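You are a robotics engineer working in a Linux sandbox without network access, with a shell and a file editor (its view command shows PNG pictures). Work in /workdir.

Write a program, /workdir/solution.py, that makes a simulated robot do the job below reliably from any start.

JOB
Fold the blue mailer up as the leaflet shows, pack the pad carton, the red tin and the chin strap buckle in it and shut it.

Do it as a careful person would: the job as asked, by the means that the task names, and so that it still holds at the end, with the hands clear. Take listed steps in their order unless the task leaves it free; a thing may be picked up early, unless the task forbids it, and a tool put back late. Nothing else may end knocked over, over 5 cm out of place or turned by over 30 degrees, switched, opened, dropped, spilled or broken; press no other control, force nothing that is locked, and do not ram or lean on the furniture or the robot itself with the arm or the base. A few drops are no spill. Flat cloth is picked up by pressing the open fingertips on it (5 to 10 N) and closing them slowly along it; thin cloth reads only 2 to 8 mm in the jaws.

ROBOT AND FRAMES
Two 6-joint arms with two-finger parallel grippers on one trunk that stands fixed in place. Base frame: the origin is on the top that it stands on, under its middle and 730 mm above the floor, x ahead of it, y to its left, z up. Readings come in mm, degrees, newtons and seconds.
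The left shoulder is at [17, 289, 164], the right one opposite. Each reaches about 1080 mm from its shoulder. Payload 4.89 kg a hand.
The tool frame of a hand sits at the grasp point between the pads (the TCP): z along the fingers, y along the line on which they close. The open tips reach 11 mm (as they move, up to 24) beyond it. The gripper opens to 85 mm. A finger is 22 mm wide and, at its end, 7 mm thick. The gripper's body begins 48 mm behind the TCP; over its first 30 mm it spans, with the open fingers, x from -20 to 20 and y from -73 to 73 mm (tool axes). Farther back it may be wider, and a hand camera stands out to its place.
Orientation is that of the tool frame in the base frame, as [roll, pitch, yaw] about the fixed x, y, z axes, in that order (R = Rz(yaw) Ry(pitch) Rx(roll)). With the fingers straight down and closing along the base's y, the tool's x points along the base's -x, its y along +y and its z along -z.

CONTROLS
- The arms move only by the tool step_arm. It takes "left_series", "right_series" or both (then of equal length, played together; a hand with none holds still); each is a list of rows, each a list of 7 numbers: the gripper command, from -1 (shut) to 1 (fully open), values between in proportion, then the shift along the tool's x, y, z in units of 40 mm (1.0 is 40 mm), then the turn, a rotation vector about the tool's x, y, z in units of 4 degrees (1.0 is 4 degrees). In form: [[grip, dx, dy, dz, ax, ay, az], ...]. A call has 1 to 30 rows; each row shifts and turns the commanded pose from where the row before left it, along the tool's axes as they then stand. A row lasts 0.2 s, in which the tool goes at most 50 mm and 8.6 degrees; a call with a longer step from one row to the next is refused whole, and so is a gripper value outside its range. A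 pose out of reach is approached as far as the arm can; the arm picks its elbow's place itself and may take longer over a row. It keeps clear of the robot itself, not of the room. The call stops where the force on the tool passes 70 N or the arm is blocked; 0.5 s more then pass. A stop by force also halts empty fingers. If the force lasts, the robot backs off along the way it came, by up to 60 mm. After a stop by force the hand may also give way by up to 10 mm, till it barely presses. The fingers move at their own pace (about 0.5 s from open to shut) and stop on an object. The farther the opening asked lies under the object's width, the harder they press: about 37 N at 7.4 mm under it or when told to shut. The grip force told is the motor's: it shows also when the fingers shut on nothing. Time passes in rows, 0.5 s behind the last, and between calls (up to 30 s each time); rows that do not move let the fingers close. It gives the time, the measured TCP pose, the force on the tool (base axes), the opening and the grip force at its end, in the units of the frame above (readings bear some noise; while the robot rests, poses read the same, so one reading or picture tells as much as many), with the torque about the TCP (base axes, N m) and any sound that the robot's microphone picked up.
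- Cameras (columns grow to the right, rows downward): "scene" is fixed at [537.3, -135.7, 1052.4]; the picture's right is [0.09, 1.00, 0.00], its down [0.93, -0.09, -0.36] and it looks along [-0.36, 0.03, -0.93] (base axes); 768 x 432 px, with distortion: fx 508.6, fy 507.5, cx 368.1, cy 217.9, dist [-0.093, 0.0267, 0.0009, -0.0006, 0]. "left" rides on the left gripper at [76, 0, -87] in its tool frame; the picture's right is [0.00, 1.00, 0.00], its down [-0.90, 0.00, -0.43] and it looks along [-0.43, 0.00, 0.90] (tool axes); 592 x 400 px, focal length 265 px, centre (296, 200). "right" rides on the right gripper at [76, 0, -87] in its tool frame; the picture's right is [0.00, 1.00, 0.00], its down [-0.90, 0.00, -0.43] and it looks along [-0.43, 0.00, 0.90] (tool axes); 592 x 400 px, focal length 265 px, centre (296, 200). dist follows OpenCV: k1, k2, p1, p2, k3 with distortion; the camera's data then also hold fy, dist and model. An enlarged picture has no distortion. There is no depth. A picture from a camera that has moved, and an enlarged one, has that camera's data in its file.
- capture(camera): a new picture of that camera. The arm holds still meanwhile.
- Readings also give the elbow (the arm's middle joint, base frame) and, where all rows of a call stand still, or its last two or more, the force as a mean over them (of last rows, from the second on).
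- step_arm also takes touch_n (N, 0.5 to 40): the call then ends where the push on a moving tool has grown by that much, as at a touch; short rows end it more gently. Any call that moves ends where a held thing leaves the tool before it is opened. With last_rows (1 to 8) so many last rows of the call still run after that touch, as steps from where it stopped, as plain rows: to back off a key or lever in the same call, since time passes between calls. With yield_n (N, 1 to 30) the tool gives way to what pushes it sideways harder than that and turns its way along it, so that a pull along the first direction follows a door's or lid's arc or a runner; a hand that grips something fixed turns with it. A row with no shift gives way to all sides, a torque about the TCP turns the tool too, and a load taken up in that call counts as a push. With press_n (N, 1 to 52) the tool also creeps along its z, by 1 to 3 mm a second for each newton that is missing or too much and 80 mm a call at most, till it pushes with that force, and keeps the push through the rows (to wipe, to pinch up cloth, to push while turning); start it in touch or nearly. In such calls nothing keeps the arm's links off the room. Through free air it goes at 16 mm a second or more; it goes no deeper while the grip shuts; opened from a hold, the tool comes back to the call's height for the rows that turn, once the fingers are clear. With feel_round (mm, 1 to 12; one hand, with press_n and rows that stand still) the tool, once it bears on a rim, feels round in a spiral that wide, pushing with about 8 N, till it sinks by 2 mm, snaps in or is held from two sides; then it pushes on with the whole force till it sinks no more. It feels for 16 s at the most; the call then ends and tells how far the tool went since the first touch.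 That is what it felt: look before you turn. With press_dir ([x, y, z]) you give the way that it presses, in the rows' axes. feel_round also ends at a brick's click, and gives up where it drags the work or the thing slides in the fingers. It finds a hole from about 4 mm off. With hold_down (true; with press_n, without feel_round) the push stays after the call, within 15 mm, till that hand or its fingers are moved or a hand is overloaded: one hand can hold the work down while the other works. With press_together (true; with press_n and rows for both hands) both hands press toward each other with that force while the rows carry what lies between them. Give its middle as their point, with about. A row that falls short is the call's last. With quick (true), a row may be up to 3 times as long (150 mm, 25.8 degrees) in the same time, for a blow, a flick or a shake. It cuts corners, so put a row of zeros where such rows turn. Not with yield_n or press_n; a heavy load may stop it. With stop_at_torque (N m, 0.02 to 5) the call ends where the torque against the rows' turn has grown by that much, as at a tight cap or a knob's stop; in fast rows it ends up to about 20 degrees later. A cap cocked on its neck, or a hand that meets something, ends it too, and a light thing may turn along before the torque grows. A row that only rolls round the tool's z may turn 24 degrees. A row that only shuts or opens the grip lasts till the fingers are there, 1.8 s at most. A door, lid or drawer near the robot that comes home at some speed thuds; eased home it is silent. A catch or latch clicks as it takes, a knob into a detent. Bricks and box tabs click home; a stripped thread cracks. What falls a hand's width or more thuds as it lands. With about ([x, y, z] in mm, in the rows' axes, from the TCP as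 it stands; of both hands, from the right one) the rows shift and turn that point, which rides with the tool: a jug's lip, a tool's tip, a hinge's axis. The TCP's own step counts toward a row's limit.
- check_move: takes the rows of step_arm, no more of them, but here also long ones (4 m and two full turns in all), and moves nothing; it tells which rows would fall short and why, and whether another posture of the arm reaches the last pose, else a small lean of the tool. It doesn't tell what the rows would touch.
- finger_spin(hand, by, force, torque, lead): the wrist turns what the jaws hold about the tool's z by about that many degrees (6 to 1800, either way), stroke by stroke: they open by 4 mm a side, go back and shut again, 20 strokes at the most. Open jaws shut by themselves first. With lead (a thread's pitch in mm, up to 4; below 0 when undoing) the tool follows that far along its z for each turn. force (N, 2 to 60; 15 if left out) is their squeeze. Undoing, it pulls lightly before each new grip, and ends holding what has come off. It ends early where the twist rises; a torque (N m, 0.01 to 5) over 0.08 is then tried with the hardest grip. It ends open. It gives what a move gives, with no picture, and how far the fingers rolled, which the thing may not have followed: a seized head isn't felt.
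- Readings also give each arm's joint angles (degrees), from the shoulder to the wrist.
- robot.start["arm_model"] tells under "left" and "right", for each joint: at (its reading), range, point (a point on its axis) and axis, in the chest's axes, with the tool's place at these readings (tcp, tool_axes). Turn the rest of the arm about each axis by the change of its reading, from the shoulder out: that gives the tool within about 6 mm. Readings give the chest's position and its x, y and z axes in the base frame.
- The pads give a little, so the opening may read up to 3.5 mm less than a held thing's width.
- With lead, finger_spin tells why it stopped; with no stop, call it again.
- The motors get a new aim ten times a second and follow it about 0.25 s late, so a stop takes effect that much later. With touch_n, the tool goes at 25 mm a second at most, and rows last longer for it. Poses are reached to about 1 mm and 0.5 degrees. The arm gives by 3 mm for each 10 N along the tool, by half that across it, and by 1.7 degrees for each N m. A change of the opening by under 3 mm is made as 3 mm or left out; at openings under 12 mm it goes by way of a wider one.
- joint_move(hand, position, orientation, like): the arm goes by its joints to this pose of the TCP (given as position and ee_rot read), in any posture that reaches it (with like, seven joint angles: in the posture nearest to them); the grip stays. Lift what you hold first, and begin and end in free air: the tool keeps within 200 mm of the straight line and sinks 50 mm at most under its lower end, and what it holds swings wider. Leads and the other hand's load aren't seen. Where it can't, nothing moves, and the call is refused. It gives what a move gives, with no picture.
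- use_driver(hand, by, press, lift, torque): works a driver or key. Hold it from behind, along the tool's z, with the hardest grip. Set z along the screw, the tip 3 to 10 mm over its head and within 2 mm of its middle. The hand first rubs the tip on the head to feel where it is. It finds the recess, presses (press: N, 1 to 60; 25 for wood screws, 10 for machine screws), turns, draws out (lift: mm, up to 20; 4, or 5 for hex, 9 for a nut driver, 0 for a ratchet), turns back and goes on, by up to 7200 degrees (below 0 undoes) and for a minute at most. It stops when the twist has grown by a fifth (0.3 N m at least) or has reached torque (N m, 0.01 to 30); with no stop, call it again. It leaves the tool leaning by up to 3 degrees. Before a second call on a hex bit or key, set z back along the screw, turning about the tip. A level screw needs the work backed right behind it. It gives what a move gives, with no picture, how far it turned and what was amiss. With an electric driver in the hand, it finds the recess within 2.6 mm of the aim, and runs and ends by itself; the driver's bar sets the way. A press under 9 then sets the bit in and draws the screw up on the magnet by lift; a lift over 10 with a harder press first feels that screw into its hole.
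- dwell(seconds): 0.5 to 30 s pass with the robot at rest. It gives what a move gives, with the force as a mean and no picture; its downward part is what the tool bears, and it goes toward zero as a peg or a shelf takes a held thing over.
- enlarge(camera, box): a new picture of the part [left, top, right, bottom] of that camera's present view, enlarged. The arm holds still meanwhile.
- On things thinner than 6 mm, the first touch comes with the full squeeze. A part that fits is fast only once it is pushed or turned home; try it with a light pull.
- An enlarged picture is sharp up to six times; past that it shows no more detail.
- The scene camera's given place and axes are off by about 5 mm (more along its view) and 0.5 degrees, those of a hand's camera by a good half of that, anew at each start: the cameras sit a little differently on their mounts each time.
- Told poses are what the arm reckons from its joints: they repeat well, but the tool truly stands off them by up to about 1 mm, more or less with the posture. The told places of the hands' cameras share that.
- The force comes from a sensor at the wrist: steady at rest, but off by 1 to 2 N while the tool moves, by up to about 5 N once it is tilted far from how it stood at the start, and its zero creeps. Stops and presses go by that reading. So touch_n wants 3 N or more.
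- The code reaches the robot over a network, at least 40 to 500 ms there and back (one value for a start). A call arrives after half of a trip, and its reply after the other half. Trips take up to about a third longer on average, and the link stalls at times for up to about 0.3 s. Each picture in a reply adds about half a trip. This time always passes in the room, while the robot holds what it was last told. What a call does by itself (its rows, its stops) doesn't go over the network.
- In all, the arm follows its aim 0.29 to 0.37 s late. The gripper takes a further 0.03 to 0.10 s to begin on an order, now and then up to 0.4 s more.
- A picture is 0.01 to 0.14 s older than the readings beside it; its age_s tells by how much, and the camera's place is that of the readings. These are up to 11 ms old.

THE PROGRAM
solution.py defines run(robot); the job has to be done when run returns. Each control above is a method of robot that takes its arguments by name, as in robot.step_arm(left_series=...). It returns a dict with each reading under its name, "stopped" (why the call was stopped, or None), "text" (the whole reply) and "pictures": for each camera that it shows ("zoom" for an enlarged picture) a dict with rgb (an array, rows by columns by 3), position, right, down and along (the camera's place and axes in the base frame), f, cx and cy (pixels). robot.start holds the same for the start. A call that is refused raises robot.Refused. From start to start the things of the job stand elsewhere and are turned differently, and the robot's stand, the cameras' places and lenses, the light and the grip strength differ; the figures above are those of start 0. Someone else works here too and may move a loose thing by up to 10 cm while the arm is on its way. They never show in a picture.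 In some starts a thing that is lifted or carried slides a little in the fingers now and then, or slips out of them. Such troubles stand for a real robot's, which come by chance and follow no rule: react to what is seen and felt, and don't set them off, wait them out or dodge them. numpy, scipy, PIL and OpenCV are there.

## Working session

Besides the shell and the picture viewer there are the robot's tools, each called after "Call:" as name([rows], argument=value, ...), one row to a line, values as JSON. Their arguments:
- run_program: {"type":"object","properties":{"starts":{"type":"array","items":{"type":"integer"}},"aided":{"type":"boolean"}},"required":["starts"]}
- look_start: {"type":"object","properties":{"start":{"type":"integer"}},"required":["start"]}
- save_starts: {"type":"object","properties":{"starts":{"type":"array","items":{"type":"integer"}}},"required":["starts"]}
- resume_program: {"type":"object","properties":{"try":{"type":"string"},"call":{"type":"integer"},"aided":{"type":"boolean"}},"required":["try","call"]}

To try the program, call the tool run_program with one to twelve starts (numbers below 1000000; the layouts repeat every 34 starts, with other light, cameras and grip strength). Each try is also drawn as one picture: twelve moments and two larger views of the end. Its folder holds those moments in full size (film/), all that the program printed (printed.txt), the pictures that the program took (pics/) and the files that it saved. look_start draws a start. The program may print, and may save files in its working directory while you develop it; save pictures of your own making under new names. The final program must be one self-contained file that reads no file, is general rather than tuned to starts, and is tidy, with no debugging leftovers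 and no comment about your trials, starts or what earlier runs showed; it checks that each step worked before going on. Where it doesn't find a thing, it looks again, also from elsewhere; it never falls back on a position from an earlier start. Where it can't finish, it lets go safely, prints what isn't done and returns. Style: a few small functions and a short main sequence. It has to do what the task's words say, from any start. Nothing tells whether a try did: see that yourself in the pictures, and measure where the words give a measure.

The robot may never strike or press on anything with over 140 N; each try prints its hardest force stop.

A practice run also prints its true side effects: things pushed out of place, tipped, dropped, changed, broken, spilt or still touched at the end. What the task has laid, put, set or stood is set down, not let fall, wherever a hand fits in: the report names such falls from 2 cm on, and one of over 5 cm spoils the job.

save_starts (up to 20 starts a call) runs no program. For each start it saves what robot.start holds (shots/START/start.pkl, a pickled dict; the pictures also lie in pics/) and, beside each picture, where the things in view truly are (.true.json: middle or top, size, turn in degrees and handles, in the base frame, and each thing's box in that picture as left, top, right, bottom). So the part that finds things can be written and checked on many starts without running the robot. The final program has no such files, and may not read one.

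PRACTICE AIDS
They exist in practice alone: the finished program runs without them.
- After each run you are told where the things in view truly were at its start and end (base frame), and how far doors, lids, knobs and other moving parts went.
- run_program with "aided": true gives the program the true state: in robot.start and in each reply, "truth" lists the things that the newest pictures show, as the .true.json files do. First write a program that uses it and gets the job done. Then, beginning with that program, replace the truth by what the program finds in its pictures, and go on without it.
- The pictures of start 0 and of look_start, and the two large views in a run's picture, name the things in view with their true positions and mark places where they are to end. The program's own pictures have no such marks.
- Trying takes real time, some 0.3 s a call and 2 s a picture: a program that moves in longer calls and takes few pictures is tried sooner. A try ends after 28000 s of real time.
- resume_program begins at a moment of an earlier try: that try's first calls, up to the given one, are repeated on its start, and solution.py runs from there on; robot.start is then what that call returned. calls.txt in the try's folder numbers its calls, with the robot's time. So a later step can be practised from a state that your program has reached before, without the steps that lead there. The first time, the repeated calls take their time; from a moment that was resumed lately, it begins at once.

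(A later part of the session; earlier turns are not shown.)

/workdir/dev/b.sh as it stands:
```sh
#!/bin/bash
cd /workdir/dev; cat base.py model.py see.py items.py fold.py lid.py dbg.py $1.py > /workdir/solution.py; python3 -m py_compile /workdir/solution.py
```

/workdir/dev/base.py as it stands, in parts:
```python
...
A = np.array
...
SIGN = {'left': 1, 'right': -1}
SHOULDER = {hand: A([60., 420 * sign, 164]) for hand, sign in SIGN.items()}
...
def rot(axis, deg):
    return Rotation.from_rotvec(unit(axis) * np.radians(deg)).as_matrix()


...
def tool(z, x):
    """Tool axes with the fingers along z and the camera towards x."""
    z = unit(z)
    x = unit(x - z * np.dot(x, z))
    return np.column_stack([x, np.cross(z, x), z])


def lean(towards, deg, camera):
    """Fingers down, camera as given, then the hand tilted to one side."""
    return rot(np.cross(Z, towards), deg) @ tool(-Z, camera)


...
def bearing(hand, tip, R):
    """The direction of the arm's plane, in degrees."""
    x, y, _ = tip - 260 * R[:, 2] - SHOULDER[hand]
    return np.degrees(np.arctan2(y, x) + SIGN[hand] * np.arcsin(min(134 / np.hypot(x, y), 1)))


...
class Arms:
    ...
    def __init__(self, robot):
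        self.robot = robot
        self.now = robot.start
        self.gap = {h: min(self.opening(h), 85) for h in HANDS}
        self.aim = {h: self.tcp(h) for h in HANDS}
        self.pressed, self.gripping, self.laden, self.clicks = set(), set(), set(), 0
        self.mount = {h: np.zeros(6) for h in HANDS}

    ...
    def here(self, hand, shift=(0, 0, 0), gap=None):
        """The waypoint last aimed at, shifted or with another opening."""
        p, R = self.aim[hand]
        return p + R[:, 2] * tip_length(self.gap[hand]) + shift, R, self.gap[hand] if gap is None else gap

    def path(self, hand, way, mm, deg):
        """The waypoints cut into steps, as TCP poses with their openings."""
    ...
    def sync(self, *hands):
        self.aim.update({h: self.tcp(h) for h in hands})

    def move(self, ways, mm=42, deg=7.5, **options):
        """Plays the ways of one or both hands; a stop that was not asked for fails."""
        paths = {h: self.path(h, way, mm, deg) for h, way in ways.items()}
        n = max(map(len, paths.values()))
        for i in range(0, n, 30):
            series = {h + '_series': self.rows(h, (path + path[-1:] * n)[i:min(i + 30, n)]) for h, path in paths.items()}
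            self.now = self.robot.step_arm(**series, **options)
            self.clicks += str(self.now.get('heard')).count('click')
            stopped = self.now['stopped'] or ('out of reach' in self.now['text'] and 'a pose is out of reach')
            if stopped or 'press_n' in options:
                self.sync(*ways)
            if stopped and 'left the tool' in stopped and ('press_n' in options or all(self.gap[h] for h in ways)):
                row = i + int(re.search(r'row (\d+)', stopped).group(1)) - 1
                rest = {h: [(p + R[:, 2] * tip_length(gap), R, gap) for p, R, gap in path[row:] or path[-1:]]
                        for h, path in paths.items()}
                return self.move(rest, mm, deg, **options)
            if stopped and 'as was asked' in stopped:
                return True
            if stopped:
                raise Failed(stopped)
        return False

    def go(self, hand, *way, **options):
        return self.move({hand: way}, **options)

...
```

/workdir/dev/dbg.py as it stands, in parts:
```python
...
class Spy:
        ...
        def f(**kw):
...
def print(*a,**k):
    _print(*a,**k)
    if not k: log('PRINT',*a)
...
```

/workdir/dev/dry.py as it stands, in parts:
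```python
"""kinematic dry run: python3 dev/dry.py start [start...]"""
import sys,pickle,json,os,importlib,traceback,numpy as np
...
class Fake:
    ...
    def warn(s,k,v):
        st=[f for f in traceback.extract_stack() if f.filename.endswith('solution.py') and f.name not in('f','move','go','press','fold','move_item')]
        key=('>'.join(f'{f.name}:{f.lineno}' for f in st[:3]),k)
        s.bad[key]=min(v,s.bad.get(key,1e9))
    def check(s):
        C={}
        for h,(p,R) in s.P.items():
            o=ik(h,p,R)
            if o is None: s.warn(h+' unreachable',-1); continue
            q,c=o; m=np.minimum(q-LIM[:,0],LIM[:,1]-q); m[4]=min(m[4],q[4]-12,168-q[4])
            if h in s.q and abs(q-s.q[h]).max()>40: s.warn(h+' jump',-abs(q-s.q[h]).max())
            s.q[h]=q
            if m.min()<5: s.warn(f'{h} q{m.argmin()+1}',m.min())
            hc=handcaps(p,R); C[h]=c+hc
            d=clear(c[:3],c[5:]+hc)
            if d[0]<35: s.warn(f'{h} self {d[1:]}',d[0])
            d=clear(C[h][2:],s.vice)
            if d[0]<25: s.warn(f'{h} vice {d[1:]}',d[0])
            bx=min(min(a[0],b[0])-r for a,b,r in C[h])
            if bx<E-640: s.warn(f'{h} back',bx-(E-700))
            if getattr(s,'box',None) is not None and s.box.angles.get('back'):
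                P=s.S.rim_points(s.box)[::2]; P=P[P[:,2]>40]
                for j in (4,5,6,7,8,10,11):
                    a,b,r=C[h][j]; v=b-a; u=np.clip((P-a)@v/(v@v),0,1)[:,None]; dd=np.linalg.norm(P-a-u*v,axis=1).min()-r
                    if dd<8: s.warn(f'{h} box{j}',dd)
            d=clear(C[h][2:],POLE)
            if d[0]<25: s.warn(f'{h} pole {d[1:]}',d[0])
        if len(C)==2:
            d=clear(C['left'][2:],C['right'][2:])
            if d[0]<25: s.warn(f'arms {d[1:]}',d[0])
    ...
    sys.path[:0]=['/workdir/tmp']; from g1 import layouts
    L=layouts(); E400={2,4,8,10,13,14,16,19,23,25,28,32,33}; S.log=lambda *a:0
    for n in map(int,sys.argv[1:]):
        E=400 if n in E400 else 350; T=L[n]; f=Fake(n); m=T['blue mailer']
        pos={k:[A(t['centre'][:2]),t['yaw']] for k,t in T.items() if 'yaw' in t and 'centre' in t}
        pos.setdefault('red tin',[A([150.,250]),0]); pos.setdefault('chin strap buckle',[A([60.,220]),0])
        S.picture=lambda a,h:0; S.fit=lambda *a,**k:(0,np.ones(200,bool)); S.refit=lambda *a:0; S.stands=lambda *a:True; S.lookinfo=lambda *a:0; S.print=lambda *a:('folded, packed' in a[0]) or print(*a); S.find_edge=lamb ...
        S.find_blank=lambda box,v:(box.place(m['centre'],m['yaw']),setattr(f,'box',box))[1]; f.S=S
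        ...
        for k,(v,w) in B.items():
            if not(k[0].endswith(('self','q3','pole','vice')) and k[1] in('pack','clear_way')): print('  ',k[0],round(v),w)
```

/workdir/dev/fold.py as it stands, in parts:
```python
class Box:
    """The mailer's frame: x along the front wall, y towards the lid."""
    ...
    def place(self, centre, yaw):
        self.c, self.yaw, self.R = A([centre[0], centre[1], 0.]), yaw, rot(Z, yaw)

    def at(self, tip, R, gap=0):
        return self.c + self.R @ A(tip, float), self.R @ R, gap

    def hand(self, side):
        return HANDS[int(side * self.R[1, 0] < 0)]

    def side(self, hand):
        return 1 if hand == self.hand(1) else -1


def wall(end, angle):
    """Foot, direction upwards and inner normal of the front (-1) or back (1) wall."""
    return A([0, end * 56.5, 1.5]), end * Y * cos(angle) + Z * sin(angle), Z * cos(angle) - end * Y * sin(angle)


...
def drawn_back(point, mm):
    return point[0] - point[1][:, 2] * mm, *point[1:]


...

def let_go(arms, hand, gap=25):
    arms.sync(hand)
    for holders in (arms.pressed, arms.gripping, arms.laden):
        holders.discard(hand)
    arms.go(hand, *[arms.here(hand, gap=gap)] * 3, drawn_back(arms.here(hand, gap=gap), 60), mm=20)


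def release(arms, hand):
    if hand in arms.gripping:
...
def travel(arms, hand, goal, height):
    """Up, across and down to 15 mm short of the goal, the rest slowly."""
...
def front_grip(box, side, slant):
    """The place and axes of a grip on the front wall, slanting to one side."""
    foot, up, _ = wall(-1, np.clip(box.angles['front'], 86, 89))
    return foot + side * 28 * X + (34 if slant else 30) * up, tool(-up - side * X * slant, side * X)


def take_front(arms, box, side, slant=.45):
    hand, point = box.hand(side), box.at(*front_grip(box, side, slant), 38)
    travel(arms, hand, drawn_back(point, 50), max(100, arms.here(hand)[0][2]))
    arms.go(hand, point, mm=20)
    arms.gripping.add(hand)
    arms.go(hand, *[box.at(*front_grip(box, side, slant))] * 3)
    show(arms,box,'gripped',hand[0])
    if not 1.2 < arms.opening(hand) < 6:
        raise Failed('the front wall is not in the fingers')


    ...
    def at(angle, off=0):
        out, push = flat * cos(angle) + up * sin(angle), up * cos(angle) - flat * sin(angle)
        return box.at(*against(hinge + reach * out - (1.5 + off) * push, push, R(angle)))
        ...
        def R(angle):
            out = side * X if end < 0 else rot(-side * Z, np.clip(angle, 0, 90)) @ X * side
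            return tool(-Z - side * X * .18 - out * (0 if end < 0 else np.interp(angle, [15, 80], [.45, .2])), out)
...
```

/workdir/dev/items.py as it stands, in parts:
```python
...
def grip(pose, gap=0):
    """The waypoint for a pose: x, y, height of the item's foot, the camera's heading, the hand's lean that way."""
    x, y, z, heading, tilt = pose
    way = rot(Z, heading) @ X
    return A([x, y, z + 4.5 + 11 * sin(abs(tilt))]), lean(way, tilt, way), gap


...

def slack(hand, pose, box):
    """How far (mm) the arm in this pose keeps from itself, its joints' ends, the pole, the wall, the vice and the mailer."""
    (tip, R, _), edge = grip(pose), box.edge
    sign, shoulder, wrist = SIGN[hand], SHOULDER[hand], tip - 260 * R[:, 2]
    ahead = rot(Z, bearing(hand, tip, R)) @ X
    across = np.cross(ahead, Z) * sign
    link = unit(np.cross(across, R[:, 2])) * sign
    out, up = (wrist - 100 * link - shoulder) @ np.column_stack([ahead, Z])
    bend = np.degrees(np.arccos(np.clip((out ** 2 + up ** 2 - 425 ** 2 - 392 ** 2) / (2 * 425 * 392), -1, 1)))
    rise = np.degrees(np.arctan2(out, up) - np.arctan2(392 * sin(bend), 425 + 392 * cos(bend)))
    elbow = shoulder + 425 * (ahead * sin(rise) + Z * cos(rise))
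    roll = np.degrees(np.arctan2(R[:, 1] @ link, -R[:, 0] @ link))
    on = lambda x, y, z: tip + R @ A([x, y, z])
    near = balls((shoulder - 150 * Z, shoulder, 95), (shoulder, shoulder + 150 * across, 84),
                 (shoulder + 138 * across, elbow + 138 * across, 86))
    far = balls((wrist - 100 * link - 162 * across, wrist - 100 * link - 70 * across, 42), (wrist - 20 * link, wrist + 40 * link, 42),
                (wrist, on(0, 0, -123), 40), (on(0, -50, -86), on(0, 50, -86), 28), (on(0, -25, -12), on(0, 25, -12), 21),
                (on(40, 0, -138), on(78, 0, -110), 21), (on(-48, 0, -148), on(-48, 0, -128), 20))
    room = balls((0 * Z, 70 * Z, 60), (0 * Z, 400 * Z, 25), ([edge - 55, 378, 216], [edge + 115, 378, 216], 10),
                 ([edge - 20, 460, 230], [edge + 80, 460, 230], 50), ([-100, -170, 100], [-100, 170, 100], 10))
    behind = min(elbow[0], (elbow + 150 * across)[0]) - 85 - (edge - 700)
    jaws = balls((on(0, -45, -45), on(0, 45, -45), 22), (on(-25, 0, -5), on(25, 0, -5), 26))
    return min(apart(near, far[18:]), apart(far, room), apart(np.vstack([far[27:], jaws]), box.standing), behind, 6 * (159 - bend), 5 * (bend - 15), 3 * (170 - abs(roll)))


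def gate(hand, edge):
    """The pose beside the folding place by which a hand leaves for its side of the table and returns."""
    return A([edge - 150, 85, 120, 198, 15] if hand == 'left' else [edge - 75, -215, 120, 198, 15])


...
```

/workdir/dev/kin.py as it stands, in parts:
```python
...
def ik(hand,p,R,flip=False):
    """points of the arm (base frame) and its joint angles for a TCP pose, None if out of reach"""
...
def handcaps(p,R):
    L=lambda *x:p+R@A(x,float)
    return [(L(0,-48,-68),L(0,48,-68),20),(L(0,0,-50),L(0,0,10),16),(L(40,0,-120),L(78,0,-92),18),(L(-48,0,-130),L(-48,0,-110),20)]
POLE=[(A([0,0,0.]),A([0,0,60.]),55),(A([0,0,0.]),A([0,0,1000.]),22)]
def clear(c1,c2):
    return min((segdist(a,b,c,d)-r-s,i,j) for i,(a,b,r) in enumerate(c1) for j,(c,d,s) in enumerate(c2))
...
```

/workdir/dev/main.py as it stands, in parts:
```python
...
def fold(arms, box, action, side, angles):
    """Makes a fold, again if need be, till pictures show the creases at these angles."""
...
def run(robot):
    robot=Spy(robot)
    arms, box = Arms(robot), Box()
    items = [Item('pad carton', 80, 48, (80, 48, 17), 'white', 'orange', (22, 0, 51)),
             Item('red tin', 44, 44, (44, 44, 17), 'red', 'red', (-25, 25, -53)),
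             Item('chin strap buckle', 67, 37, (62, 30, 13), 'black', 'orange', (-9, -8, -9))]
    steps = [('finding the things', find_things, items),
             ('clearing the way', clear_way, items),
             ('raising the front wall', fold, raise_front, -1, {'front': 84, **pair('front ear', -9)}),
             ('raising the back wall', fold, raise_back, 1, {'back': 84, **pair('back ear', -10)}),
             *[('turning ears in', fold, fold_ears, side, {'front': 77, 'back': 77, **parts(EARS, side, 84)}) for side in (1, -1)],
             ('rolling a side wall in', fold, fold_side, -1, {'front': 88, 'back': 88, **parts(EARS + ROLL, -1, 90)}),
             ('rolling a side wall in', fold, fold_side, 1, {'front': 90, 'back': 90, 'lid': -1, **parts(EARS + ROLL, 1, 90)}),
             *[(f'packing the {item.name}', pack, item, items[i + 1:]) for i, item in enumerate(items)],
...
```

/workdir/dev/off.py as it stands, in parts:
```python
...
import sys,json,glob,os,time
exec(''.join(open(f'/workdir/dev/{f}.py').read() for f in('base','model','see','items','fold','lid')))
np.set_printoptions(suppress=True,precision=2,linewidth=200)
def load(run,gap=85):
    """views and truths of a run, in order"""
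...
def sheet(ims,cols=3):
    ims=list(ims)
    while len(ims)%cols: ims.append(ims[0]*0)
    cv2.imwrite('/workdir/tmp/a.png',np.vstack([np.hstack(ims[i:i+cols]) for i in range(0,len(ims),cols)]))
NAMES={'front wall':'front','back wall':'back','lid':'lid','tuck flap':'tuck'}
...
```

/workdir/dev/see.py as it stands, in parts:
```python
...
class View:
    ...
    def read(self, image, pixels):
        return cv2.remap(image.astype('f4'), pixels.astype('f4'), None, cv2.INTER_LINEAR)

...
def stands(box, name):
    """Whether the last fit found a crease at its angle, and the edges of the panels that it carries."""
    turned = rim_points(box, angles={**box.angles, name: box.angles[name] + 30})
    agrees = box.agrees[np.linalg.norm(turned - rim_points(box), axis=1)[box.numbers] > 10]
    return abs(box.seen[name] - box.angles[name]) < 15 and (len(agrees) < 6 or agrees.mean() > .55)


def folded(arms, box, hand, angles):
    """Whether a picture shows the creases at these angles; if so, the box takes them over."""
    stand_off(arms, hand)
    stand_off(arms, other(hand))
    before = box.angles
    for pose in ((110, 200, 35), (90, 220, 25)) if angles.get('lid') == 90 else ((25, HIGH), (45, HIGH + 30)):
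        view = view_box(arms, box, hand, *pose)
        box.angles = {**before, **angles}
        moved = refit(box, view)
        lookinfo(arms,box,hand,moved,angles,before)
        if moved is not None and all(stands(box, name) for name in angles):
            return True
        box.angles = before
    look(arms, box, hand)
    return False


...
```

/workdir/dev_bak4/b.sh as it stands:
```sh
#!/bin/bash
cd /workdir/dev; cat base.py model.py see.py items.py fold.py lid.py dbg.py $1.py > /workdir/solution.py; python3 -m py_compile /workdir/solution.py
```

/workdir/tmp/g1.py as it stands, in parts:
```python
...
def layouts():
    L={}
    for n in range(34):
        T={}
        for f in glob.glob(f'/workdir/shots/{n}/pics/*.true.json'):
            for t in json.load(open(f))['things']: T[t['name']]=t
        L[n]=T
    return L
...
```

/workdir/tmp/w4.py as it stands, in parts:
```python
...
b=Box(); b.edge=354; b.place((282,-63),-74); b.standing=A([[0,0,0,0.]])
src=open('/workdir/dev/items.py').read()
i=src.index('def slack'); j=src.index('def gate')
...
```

```bash
cd /workdir; python3 - <<'E'
p='dev/items.py'; s=open(p).read()
i=s.index('def slack'); j=s.index('def gate')
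new='''def elbow_room(hand, point, edge, standing=np.zeros((1, 4))):
    """How far (mm) the arm at a waypoint keeps from itself, its joints' ends, the pole, the wall, the vice and what stands."""
    (tip, R, _), sign, shoulder = point, SIGN[hand], SHOULDER[hand]
    wrist, ahead = tip - 260 * R[:, 2], rot(Z, bearing(hand, tip, R)) @ X
'''
body=s[i:j]
body=body[body.index('    across = '):].replace('box.standing','standing')
s=s[:i]+new+body+'''def slack(hand, pose, box):
    return elbow_room(hand, grip(pose), box.edge, box.standing)


'''+s[j:]
open(p,'w').write(s)

p='dev/dry.py'; s=open(p).read()
s=s.replace("""            d=clear(c[:3],c[5:]+hc)
            if d[0]<35: s.warn(f'{h} self {d[1:]}',d[0])
""","""            d=s.S.elbow_room(h,(p+R[:,2]*24,R,0),E)
            if d<12: s.warn(f'{h} self',d)
""")
s=s.replace("if dd<8: s.warn(f'{h} box{j}',dd)","if dd<8 and os.environ.get('BOX'): s.warn(f'{h} box{j}',dd)")
s=s.replace("f=Fake(n); m=","f=Fake(n); f.S=S; m=")
s=s.replace("S.refit=lambda *a:0;","S.refit=lambda b,v:(setattr(b,'seen',b.angles),setattr(b,'agrees',np.ones(9)),0)[2];")
s=s.replace("if d[0]<25: s.warn(f'{h} vice {d[1:]}',d[0])","if d[0]<12: s.warn(f'{h} vice {d[1:]}',d[0])").replace("if bx<E-640:","if bx<E-675:")
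open(p,'w').write(s)

p='dev/base.py'; s=open(p).read()
s=s.replace("self.pressed, self.gripping, self.laden, self.clicks = set(), set(), set(), 0","self.pressed, self.laden, self.gripping, self.clicks = set(), set(), {}, 0")
s=s.replace("('press_n' in options or all(self.gap[h] for h in ways))","('press_n' in options or not self.gripping.keys() & ways)")
open(p,'w').write(s)

p='dev/fold.py'; s=open(p).read()
s=s.replace('''def let_go(arms, hand, gap=25):
    arms.sync(hand)
    for holders in (arms.pressed, arms.gripping, arms.laden):
        holders.discard(hand)
    arms.go(hand, *[arms.here(hand, gap=gap)] * 3, drawn_back(arms.here(hand, gap=gap), 60), mm=20)
''','''def let_go(arms, hand, gap=25):
    """Opens the fingers and draws back: by the way that the hand came, if it has taken the front wall."""
    arms.sync(hand)
    arms.pressed.discard(hand)
    arms.laden.discard(hand)
    shifts = [[0, 0, 0]] * 3 + arms.gripping.pop(hand, [[0, 0, -70]])
    arms.go(hand, *[arms.here(hand, arms.aim[hand][1] @ shift, gap) for shift in shifts], mm=20)
''')
s=s.replace('''    """The place and axes of a grip on the front wall, slanting to one side."""
    foot, up, _ = wall(-1, np.clip(box.angles['front'], 86, 89))
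    return foot + side * 28 * X + (34 if slant else 30) * up, tool(-up - side * X * slant, side * X)
''','''    """The place and axes of a grip on the front wall, slanting to one side but keeping off a folded wing."""
    foot, up, _ = wall(-1, np.clip(box.angles['front'], 86, 89))
    aside = 12 if ('wing', side) in box.angles else 28
    return foot + side * aside * X + (34 if slant else 30) * up, tool(-up - side * X * slant, side * X)
''')
s=s.replace('''    hand, point = box.hand(side), box.at(*front_grip(box, side, slant), 38)
    travel(arms, hand, drawn_back(point, 50), max(100, arms.here(hand)[0][2]))
    arms.go(hand, point, mm=20)
    arms.gripping.add(hand)
    arms.go(hand, *[box.at(*front_grip(box, side, slant))] * 3)
''','''    hand, (tip, R), shifts = box.hand(side), front_grip(box, side, slant), A([[0, -45, 48], [0, -5, 42], [0, 0, 0]])
    travel(arms, hand, box.at(tip + shifts[0], R, 38), max(100, arms.here(hand)[0][2]))
    arms.go(hand, *[box.at(tip + shift, R, 38) for shift in shifts[1:]], mm=20)
    arms.gripping[hand] = list(shifts[::-1] @ R)
    arms.go(hand, *[box.at(tip, R)] * 3)
''')
open(p,'w').write(s)

p='dev/see.py'; s=open(p).read()
s=s.replace('''    before = box.angles
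    for pose in''','''    centre, yaw, before = box.c, box.yaw, box.angles
    for pose in''')
s=s.replace('''        if moved is not None and all(stands(box, name) for name in angles):
            return True
        box.angles = before
''','''        if moved is not None and box.agrees.mean() > .65 and all(stands(box, name) for name in angles):
            return True
        box.angles = before
        box.place(centre, yaw)
''')
open(p,'w').write(s)

p='dev/main.py'; s=open(p).read()
s=s.replace("(22, 0, 51)","(22, 0, 49)").replace("(-25, 25, -53)","(-25, 25, -52)").replace("(-9, -8, -9)","(-11, -8, -11)")
open(p,'w').write(s)
E
grep -h CHECK runs/04[3-6]*/log.txt | awk '{split($7,a,"/"); print a[1], $0}' | sort -n | cut -c1-200 | head -40; dev/b.sh main; time python3 dev/dry.py 4
```

```text
0.11 #313 CHECK r t=679 mv None 0.11/125 err [0.2 2.5] 0.0 outer=90:0/18 | M[280.0 -60.0 2.0] -71.0 tilt 0 B=74 F=84 lBE=-9 rBE=79 rFE=86 rI=69 rO=49 rT=38
0.12 #311 CHECK r t=677 mv None 0.12/114 err [0.2 2.5] 0.0 outer=90:1/21 | M[280.0 -60.0 2.0] -71.0 tilt 0 B=74 F=84 lBE=-9 rBE=79 rFE=86 rI=69 rO=49 rT=38
0.13 #281 CHECK r t=628 mv None 0.13/122 err [0.4 2.8] 0.2 outer=90:0/18 | M[279.0 -59.0 2.0] -71.0 tilt 0 B=79 F=84 lBE=-9 rBE=80 rFE=87 rI=70 rO=50 rT=38
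0.14 #233 CHECK r t=534 mv None 0.14/124 err [1.5 -0.6] -0.3 outer=90:2/18 | M[276.0 -58.0 2.0] -70.0 tilt 0 B=78 F=84 lBE=-9 rBE=80 rFE=87 rI=22 rO=50 rT=44
0.15 #404 CHECK r t=936 mv None 0.15/104 err [81.4 18.9] 13.5 front=90:0/2 lid=90:0/23 | M[178.0 -78.0 2.0] -90.0 tilt 0 B=90 lBE=90 lT=93 lW=91 lid=13 rBE=90 rI=91 rO=90 rT=88 rW=91 tuck flap=69
0.22 #279 CHECK r t=626 mv None 0.22/116 err [0.4 2.8] 0.2 outer=90:0/18 | M[279.0 -59.0 2.0] -71.0 tilt 0 B=79 F=84 lBE=-9 rBE=80 rFE=87 rI=70 rO=50 rT=38
0.36 #231 CHECK r t=532 mv None 0.36/98 err [1.5 -0.6] -0.3 outer=90:3/19 | M[276.0 -58.0 2.0] -70.0 tilt 0 B=78 F=84 lBE=-9 rBE=80 rFE=87 rI=22 rO=50 rT=44
0.39 #459 CHECK r t=1038 mv None 0.39/129 err [-12.3 0.6] 5.7 front=90:25/25 lid=90:23/23 | M[244.0 37.0 2.0] -88.0 tilt 0 B=90 lT=95 lW=78 lid=16 rBE=90 rFE=90 rI=91 rO=90 rT=88 rW=90 tuck flap=70
0.43 #436 CHECK r t=997 mv 0.1 0.43/127 err [-0.2 0.6] -0.5 front=90:0/25 lid=90:0/23 | M[206.0 1.0 2.0] -58.0 tilt 0 B=90 lT=93 lW=77 lid=16 rBE=90 rFE=90 rI=91 rO=90 rT=88 rW=90 tuck flap=70
0.44 #433 CHECK r t=993 mv 6.0 0.44/130 err [-0.2 0.5] -0.5 front=90:0/25 lid=90:0/23 | M[206.0 1.0 2.0] -58.0 tilt 0 B=90 lT=93 lW=77 lid=16 rBE=90 rFE=90 rI=91 rO=90 rT=88 rW=90 tuck flap=70
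0.48 #47 CHECK r t=115 mv 3.4 0.48/281 err [-0.6 0.6] -0.3 front=79:0/42 fe=-14:2/12 fe=-9:1/11 | M[230.0 58.0 2.0] 79.0 tilt 0 F=38
0.53 #234 CHECK r t=580 mv 2.9 0.53/106 err [-0.0 0.0] 0.4 front=90:25/26 back=90:15/42 lid=-4:15/37 o=90:0/19 | M[278.0 -62.0 2.0] -72.0 tilt 0 B=88 lT=86 lid=-1 rBE=85 rFE=85 rI=49 rO=50 rT=55 rW=-1
0.53 #407 CHECK r t=940 mv 109.9 0.53/100 err [0.3 0.6] 0.1 front=90:0/12 lid=90:0/10 | M[178.0 -78.0 2.0] -90.0 tilt 0 B=90 lBE=90 lT=93 lW=91 lid=13 rBE=90 rI=91 rO=90 rT=88 rW=91 tuck flap=69
0.53 #462 CHECK r t=1042 mv 39.0 0.53/137 err [-31.9 20.9] 0.3 front=90:24/25 lid=90:23/23 | M[244.0 37.0 2.0] -88.0 tilt 0 B=90 lT=95 lW=78 lid=16 rBE=90 rFE=90 rI=91 rO=90 rT=88 rW=90 tuck flap=70
0.54 #248 CHECK r t=606 mv 1.7 0.54/125 err [-1.0 -2.2] -0.2 front=90:23/25 back=90:28/58 lid=-4:28/52 o=90:0/20 | M[322.0 -64.0 2.0] -72.0 tilt 0 B=88 lid=-1 rBE=85 rFE=85 rI=51 rT=55
0.55 #236 CHECK r t=582 mv 0.7 0.55/121 err [0.4 0.5] 0.3 front=90:26/26 back=90:25/58 lid=-4:25/53 o=90:0/19 | M[278.0 -62.0 2.0] -72.0 tilt 0 B=88 lid=-1 rBE=85 rFE=85 rI=49 rO=50 rT=55 rW=-1
0.60 #246 CHECK r t=604 mv 2.4 0.60/126 err [-1.1 -1.5] 0.3 front=90:29/34 back=90:29/51 lid=-4:29/46 o=90:2/23 | M[322.0 -64.0 2.0] -72.0 tilt 0 B=88 lid=-1 rBE=85 rFE=85 rI=51 rO=49 rT=55
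0.62 #113 CHECK r t=267 mv 39.9 0.62/231 err [0.4 3.2] -0.3 front=78:34/38 fe=-1:5/6 fe=-5:0/4 | M[197.0 74.0 2.0] 75.0 tilt 0 F=78 lFE=-1 rFE=-1
0.62 #49 CHECK r t=117 mv 2.1 0.62/261 err [-0.4 2.5] -0.2 front=93:11/43 fe=-2:6/7 | M[230.0 58.0 2.0] 79.0 tilt 0 F=38
0.67 #83 CHECK r t=195 mv 0.3 0.67/277 err [-0.4 2.9] 0.1 front=72:37/46 fe=-2:8/11 fe=-5:5/11 | M[225.0 59.0 2.0] 79.0 tilt 0 F=71 lFE=-1 rFE=-1
0.69 #81 CHECK r t=193 mv 5.6 0.69/259 err [-0.4 2.8] -0.0 front=72:37/46 fe=-3:8/11 fe=-4:5/10 | M[225.0 59.0 2.0] 79.0 tilt 0 F=71 lFE=-1 rFE=-1
0.73 #140 CHECK l t=328 mv 2.0 0.73/276 err [1.3 0.7] -0.4 front ear=100:5/23 back ear=97:8/24 | M[274.0 -60.0 2.0] -70.0 tilt 0 B=78 F=77 lBE=-11 lFE=-6 lid=-1 rBE=80 rFE=87
0.74 #285 CHECK r t=691 mv 0.6 0.74/127 err [-0.2 -1.6] 0.4 front=90:25/25 back=90:35/60 lid=-2:34/54 o=90:16/20 | M[322.0 -65.0 2.0] -72.0 tilt 0 B=89 lid=-1 rBE=90 rI=88 rO=90 rT=91
0.76 #283 CHECK r t=690 mv 1.8 0.76/156 err [-0.3 -1.1] 0.4 front=90:34/34 back=90:24/52 lid=-2:24/47 o=90:16/23 | M[322.0 -65.0 2.0] -72.0 tilt 0 B=89 lid=-1 rBE=90 rFE=90 rI=88 rO=90 rT=91
0.76 #64 CHECK r t=161 mv 4.1 0.76/240 err [-0.9 -1.1] 0.2 front=86:26/40 | M[233.0 4.0 2.0] 85.0 tilt 0 F=86 lFE=-13 rFE=-13
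0.77 #96 CHECK r t=255 mv 2.4 0.77/201 err [-0.3 -0.5] 0.4 back=85:44/69 | M[317.0 -61.0 2.0] -73.0 tilt 0 B=85 F=80 rBE=-12 rFE=-12
0.79 #109 CHECK r t=244 mv 2.5 0.79/197 err [0.4 -0.1] -0.1 back=84:45/66 | M[272.0 -60.0 2.0] -72.0 tilt 0 B=84 F=80 rBE=-11 rFE=-10
0.79 #261 CHECK r t=632 mv 1.7 0.79/114 err [-0.2 0.7] 0.4 front=90:27/27 back=90:32/50 lid=-2:30/45 o=90:15/19 | M[319.0 -61.0 2.0] -72.0 tilt 0 B=89 lid=-1 rBE=90 rFE=90 rI=90 rO=90 rT=90
0.79 #271 CHECK r t=663 mv 1.3 0.79/112 err [1.2 0.6] 0.6 front=90:26/26 back=90:30/49 lid=-2:27/44 o=90:16/19 | M[280.0 -62.0 2.0] -72.0 tilt 0 B=89 lT=86 lid=-1 rBE=90 rFE=90 rI=90 rO=90 rT=90 rW=-1
0.79 #81 CHECK r t=215 mv 2.6 0.79/195 err [0.4 1.5] -0.2 back=84:45/67 | M[270.0 -60.0 2.0] -72.0 tilt 0 B=84 F=81 rBE=-11 rFE=-12
0.80 #189 CHECK l t=435 mv 1.5 0.80/179 err [1.2 -0.6] -0.2 outer=90:0/19 back=83:20/20 | M[276.0 -59.0 2.0] -70.0 tilt 0 B=83 F=84 lBE=-9 lFE=-9 lO=4 lT=1 rBE=79 rFE=87
0.80 #242 CHECK r t=584 mv 0.8 0.80/116 err [0.1 -0.1] 0.7 front=90:26/26 back=90:36/53 lid=-1:34/48 o=90:15/19 | M[281.0 -62.0 2.0] -71.0 tilt 0 B=89 rBE=90 rFE=90 rI=90 rO=90 rT=90
0.80 #342 CHECK l t=863 mv 2.5 0.80/116 err [0.1 1.1] 0.4 wing=84:3/11 | M[257.0 -65.0 2.0] -128.0 tilt 0 B=90 lBE=90 lFE=90 lI=94 lO=90 lT=85 lW=91 lid=-1 rT=92 rW=-1
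0.80 #49 CHECK r t=123 mv 8.7 0.80/241 err [-0.4 2.6] -0.4 front=86:29/41 | M[191.0 -34.0 2.0] 73.0 tilt 0 F=85 lFE=-12 rFE=-12
0.80 #66 CHECK r t=153 mv 4.3 0.80/260 err [-0.5 0.2] 0.0 front=85:28/31 fe=-12:2/7 | M[264.0 56.0 2.0] 91.0 tilt 0 F=85 lFE=-10 rFE=-10
0.80 #99 CHECK r t=236 mv 1.8 0.80/196 err [1.2 0.3] -0.7 back=84:45/67 | M[270.0 -60.0 2.0] -72.0 tilt 0 B=84 F=81 lBE=-11 rBE=-11 rFE=-8
0.82 #200 CHECK l t=480 mv 1.1 0.82/185 err [0.1 0.8] 0.1 front=85:40/41 back=85:55/67 o=90:3/23 | M[280.0 -61.0 2.0] -73.0 tilt 0 B=85 F=85 lBE=83 lFE=85 lI=64 lO=51 lT=45
0.83 #146 CHECK r t=361 mv 2.8 0.83/233 err [1.1 1.5] 0.6 back=85:52/67 be=-13:12/13 be=-12:9/14 | M[317.0 -58.0 2.0] -73.0 tilt 0 B=85 F=77 rBE=-11 rFE=-1
0.83 #77 CHECK r t=159 mv 4.3 0.83/242 err [0.4 0.3] 0.4 front=85:22/39 | M[161.0 -20.0 2.0] 75.0 tilt 0 F=85 lFE=-10 rFE=-10
0.84 #202 CHECK l t=481 mv 0.1 0.84/200 err [0.1 0.6] 0.1 front=85:41/44 back=86:72/84 o=90:0/17 | M[280.0 -61.0 2.0] -73.0 tilt 0 B=85 F=85 lBE=83 lFE=85 lI=64 lO=51 lT=45
start 4 t 911 calls 364
   left self -18 run:1309>find_things:1254>survey:383
   left vice 1 run:1309>find_things:1254>survey:383
   left self -1 run:1309>raise_front:988>hold:914
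   left back 19 run:1309>raise_front:988>hold:914
   left self 1 run:1309>folded:453>stand_off:883
   right self -9 run:1309>fold_side:1096>tilt_side:1041
   right back 12 run:1309>fold_side:1096>tilt_side:1041
   arms 20 run:1309>fold_side:1096>tilt_side:1042
   right self 5 run:1309>fold_wing:1147>present:1120
real	0m14.215s
user	0m14.208s
sys	0m0.088s
```

```bash
cd /workdir; python3 - <<'E'
p='dev/fold.py'; s=open(p).read()
s=s.replace('''    hand, (tip, R), shifts = box.hand(side), front_grip(box, side, slant), A([[0, -45, 48], [0, -5, 42], [0, 0, 0]])
''','''    hand, (tip, R) = box.hand(side), front_grip(box, side, slant)
    shifts = A([[0, -30, 48], [0, -5, 42], [0, 0, 0]] if ('wing', side) in box.angles else [-55 * R[:, 2], [0, 0, 0]])
''')
open(p,'w').write(s)
p='dev/dry.py'; s=open(p).read()
s=s.replace("""            d=s.S.elbow_room(h,(p+R[:,2]*24,R,0),E)
            if d<12: s.warn(f'{h} self',d)
""","""            for nm,d,lim in zip(('self','room','','wall','bend','straight','roll'),s.S.terms(h,(p+R[:,2]*24,R,0),E),(12,0,-999,0,0,0,0)):
                if d<lim: s.warn(f'{h} {nm}',d)
""")
s=s.replace("    L=layouts();","""    import inspect; exec(inspect.getsource(S.elbow_room).replace('def elbow_room','def terms').replace('return min(','return ('),S.__dict__)
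    L=layouts();""")
s=s.replace("('self','q3','pole','vice')","('self','q3','pole','vice','room','bend','wall')")
open(p,'w').write(s)
E
dev/b.sh main; (python3 dev/dry.py $(seq 0 16) > tmp/o1.txt & python3 dev/dry.py $(seq 17 33) > tmp/o2.txt; wait); cat tmp/o1.txt tmp/o2.txt | sed -E 's/run:[0-9]+>//' | awk '/^start/{s=$2;next}{k=$1" "$2" "$4; if($1=="arms"){k=$1" "$3;v=$2}else v=$3; a[k]=a[k]" "s":"v} END{for(k in a) print k, a[k]}' | sort | cut -c1-260
```

```text
arms fold_side:1097>tilt_side:1043  2:20 4:20 8:20 10:20 13:20 14:20 16:20 19:20 23:20 25:20 28:20 32:20 33:20
left back raise_front:989>hold:914  4:19
left pole folded:453>stand_off:883  22:9 33:15
left pole raise_front:992>hold:914  22:9 33:15
left room find_things:1255>survey:383  4:-18
left room folded:453>stand_off:883  22:-10
left room raise_front:992>hold:914  22:-10
left vice find_things:1255>survey:383  4:1
left wall raise_front:989>hold:914  4:-1
right back folded:457>view_box:427  23:-30 24:17
right back raise_back:1001>settle:953  23:-30 24:17
right back raise_front:990>look:434  23:-30 24:17
right q6 folded:457>view_box:427  9:-2 33:-4
right q6 raise_back:1001>settle:953  9:-2 33:-4
right q6 raise_front:990>look:434  9:-2 33:-4
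right roll folded:457>view_box:427  9:-21 33:-28
right roll raise_back:1001>settle:953  9:-21 33:-28
right roll raise_front:990>look:434  9:-21 33:-28
right wall folded:457>view_box:427  23:-53 24:-6
right wall raise_back:1001>settle:953  23:-53 24:-6
right wall raise_front:990>look:434  23:-53 24:-6
```

```bash
cd /workdir; cat > tmp/w5.py <<'E'
import sys; sys.path[:0]=['/workdir/dev','/workdir/tmp']
from off import *
from kin import *
src=open('/workdir/dev/items.py').read()
exec(src[src.index('def elbow_room'):src.index('def slack')].replace('def elbow_room','def terms').replace('return min(','return ('))
b=Box(); b.place((232,59),78)
for P,R in (([35,15,8],lean(.4*Y+X,18,X)),([65,38,8],lean(.3*Y+X,15,X)),([65,38,12],lean(.3*Y+X,15,X))):
    w=b.at(P,R); print(np.round(terms('left',w,400)))
    p=w[0]-w[1][:,2]*24; q,c=ik('left',p,w[1]); hc=handcaps(p,w[1]); C=c+hc
    print(q,clear(c[:3],c[5:]+hc),clear(C[2:],POLE)); print([np.round(x[0]).tolist()+np.round(x[1]).tolist() for x in c])
E
python3 tmp/w5.py; sed -n 30,42p runs/046_start72/calls.txt; python3 - <<'E'
import pickle
s=pickle.load(open('/workdir/shots/4/start.pkl','rb'))
for j in s['arm_model']['left']['joints'] if isinstance(s['arm_model']['left'],dict) and 'joints' in s['arm_model']['left'] else [s['arm_model']['left']]: print(j)
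E
```

```text
[132.  86. 197. 189.  17. 706. 300.]
[ 30.19  -3.69 156.1  164.2   76.31 -70.39] (np.float64(45.84778609734187), 2, 1) (np.float64(145.53227207551632), 6, 0)
[[60.0, 420.0, 14.0, 60.0, 420.0, 174.0], [60.0, 420.0, 164.0, -15.0, 290.0, 164.0], [-9.0, 301.0, 164.0, -33.0, 314.0, 588.0], [-39.0, 304.0, 588.0, 34.0, 429.0, 588.0], [33.0, 428.0, 588.0, 190.0, 336.0, 241.0], [207.0, 367.0, 241.0, 161.0, 287.0, 241.0], [109.0, 236.0, 236.0, 160.0, 207.0, 249.0], [210.0, 183.0, 280.0, 218.0, 136.0, 131.0]]
[108. 108. 205. 145.  -0. 720. 287.]
[ 26.51 -11.72 158.73 154.91  77.21 -74.61] (np.float64(29.50296347432875), 2, 1) (np.float64(155.97199774100477), 6, 0)
[[60.0, 420.0, 14.0, 60.0, 420.0, 174.0], [60.0, 420.0, 164.0, -7.0, 286.0, 164.0], [-2.0, 297.0, 164.0, -79.0, 335.0, 580.0], [-84.0, 324.0, 580.0, -19.0, 454.0, 580.0], [-20.0, 452.0, 580.0, 171.0, 357.0, 251.0], [186.0, 388.0, 251.0, 145.0, 306.0, 251.0], [96.0, 252.0, 248.0, 150.0, 226.0, 257.0], [202.0, 204.0, 284.0, 206.0, 164.0, 133.0]]
[107. 109. 205. 137.   2. 718. 287.]
[ 26.51 -12.95 158.39 153.35  77.21 -74.61] (np.float64(31.494173947086892), 2, 1) (np.float64(156.58244027594867), 6, 0)
[[60.0, 420.0, 14.0, 60.0, 420.0, 174.0], [60.0, 420.0, 164.0, -7.0, 286.0, 164.0], [-2.0, 297.0, 164.0, -87.0, 339.0, 578.0], [-92.0, 328.0, 578.0, -27.0, 458.0, 578.0], [-28.0, 456.0, 578.0, 171.0, 357.0, 255.0], [186.0, 388.0, 255.0, 145.0, 306.0, 255.0], [96.0, 252.0, 252.0, 150.0, 226.0, 261.0], [202.0, 204.0, 288.0, 206.0, 164.0, 137.0]]
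30 78.5 s step_arm
31 80.5 s step_arm
32 82.4 s step_arm
33 84.3 s step_arm
34 86.0 s step_arm
35 87.3 s step_arm
36 89.0 s step_arm
37 90.5 s step_arm
38 91.8 s step_arm
39 93.1 s step_arm
40 96.7 s step_arm
41 98.8 s step_arm
42 101.0 s step_arm
{'at': [-30.85, -33.15, 0.0, 126.97, 93.8, 90.01, -30.88], 'range': [[-170.0, 170.0], [-95.0, 112.0], [0.0, 0.0], [2.0, 164.0], [-66.0, 273.0], [-170.0, 170.0], [-175.0, 175.0]], 'point': [[60.0, 420.0, 0.0], [130.8, 301.5, 0.0], [130.8, 301.5, 0.0], [-135.9, 294.8, 355.9], [199.8, 495.4, 329.8], [265.0, 386.3, 329.8], [350.8, 437.6, 229.7]], 'axis': [[0.0, 0.0, -1.0], [-0.5128, 0.8585, 0.0], [0.0, 0.0, 0.0], [-0.5128, 0.8585, 0.0], [0.5128, -0.8585, 0.0], [0.8585, 0.5128, -0.0004], [0.0004, 0.0001, 1.0]], 'slides': [False, False, False, False, False, False, False], 'tcp': [350.7, 437.6, 87.7], 'tool_axes': [[-1.0, 0.0006, 0.0004], [0.0006, 1.0, -0.0001], [-0.0004, -0.0001, -1.0]]}
```

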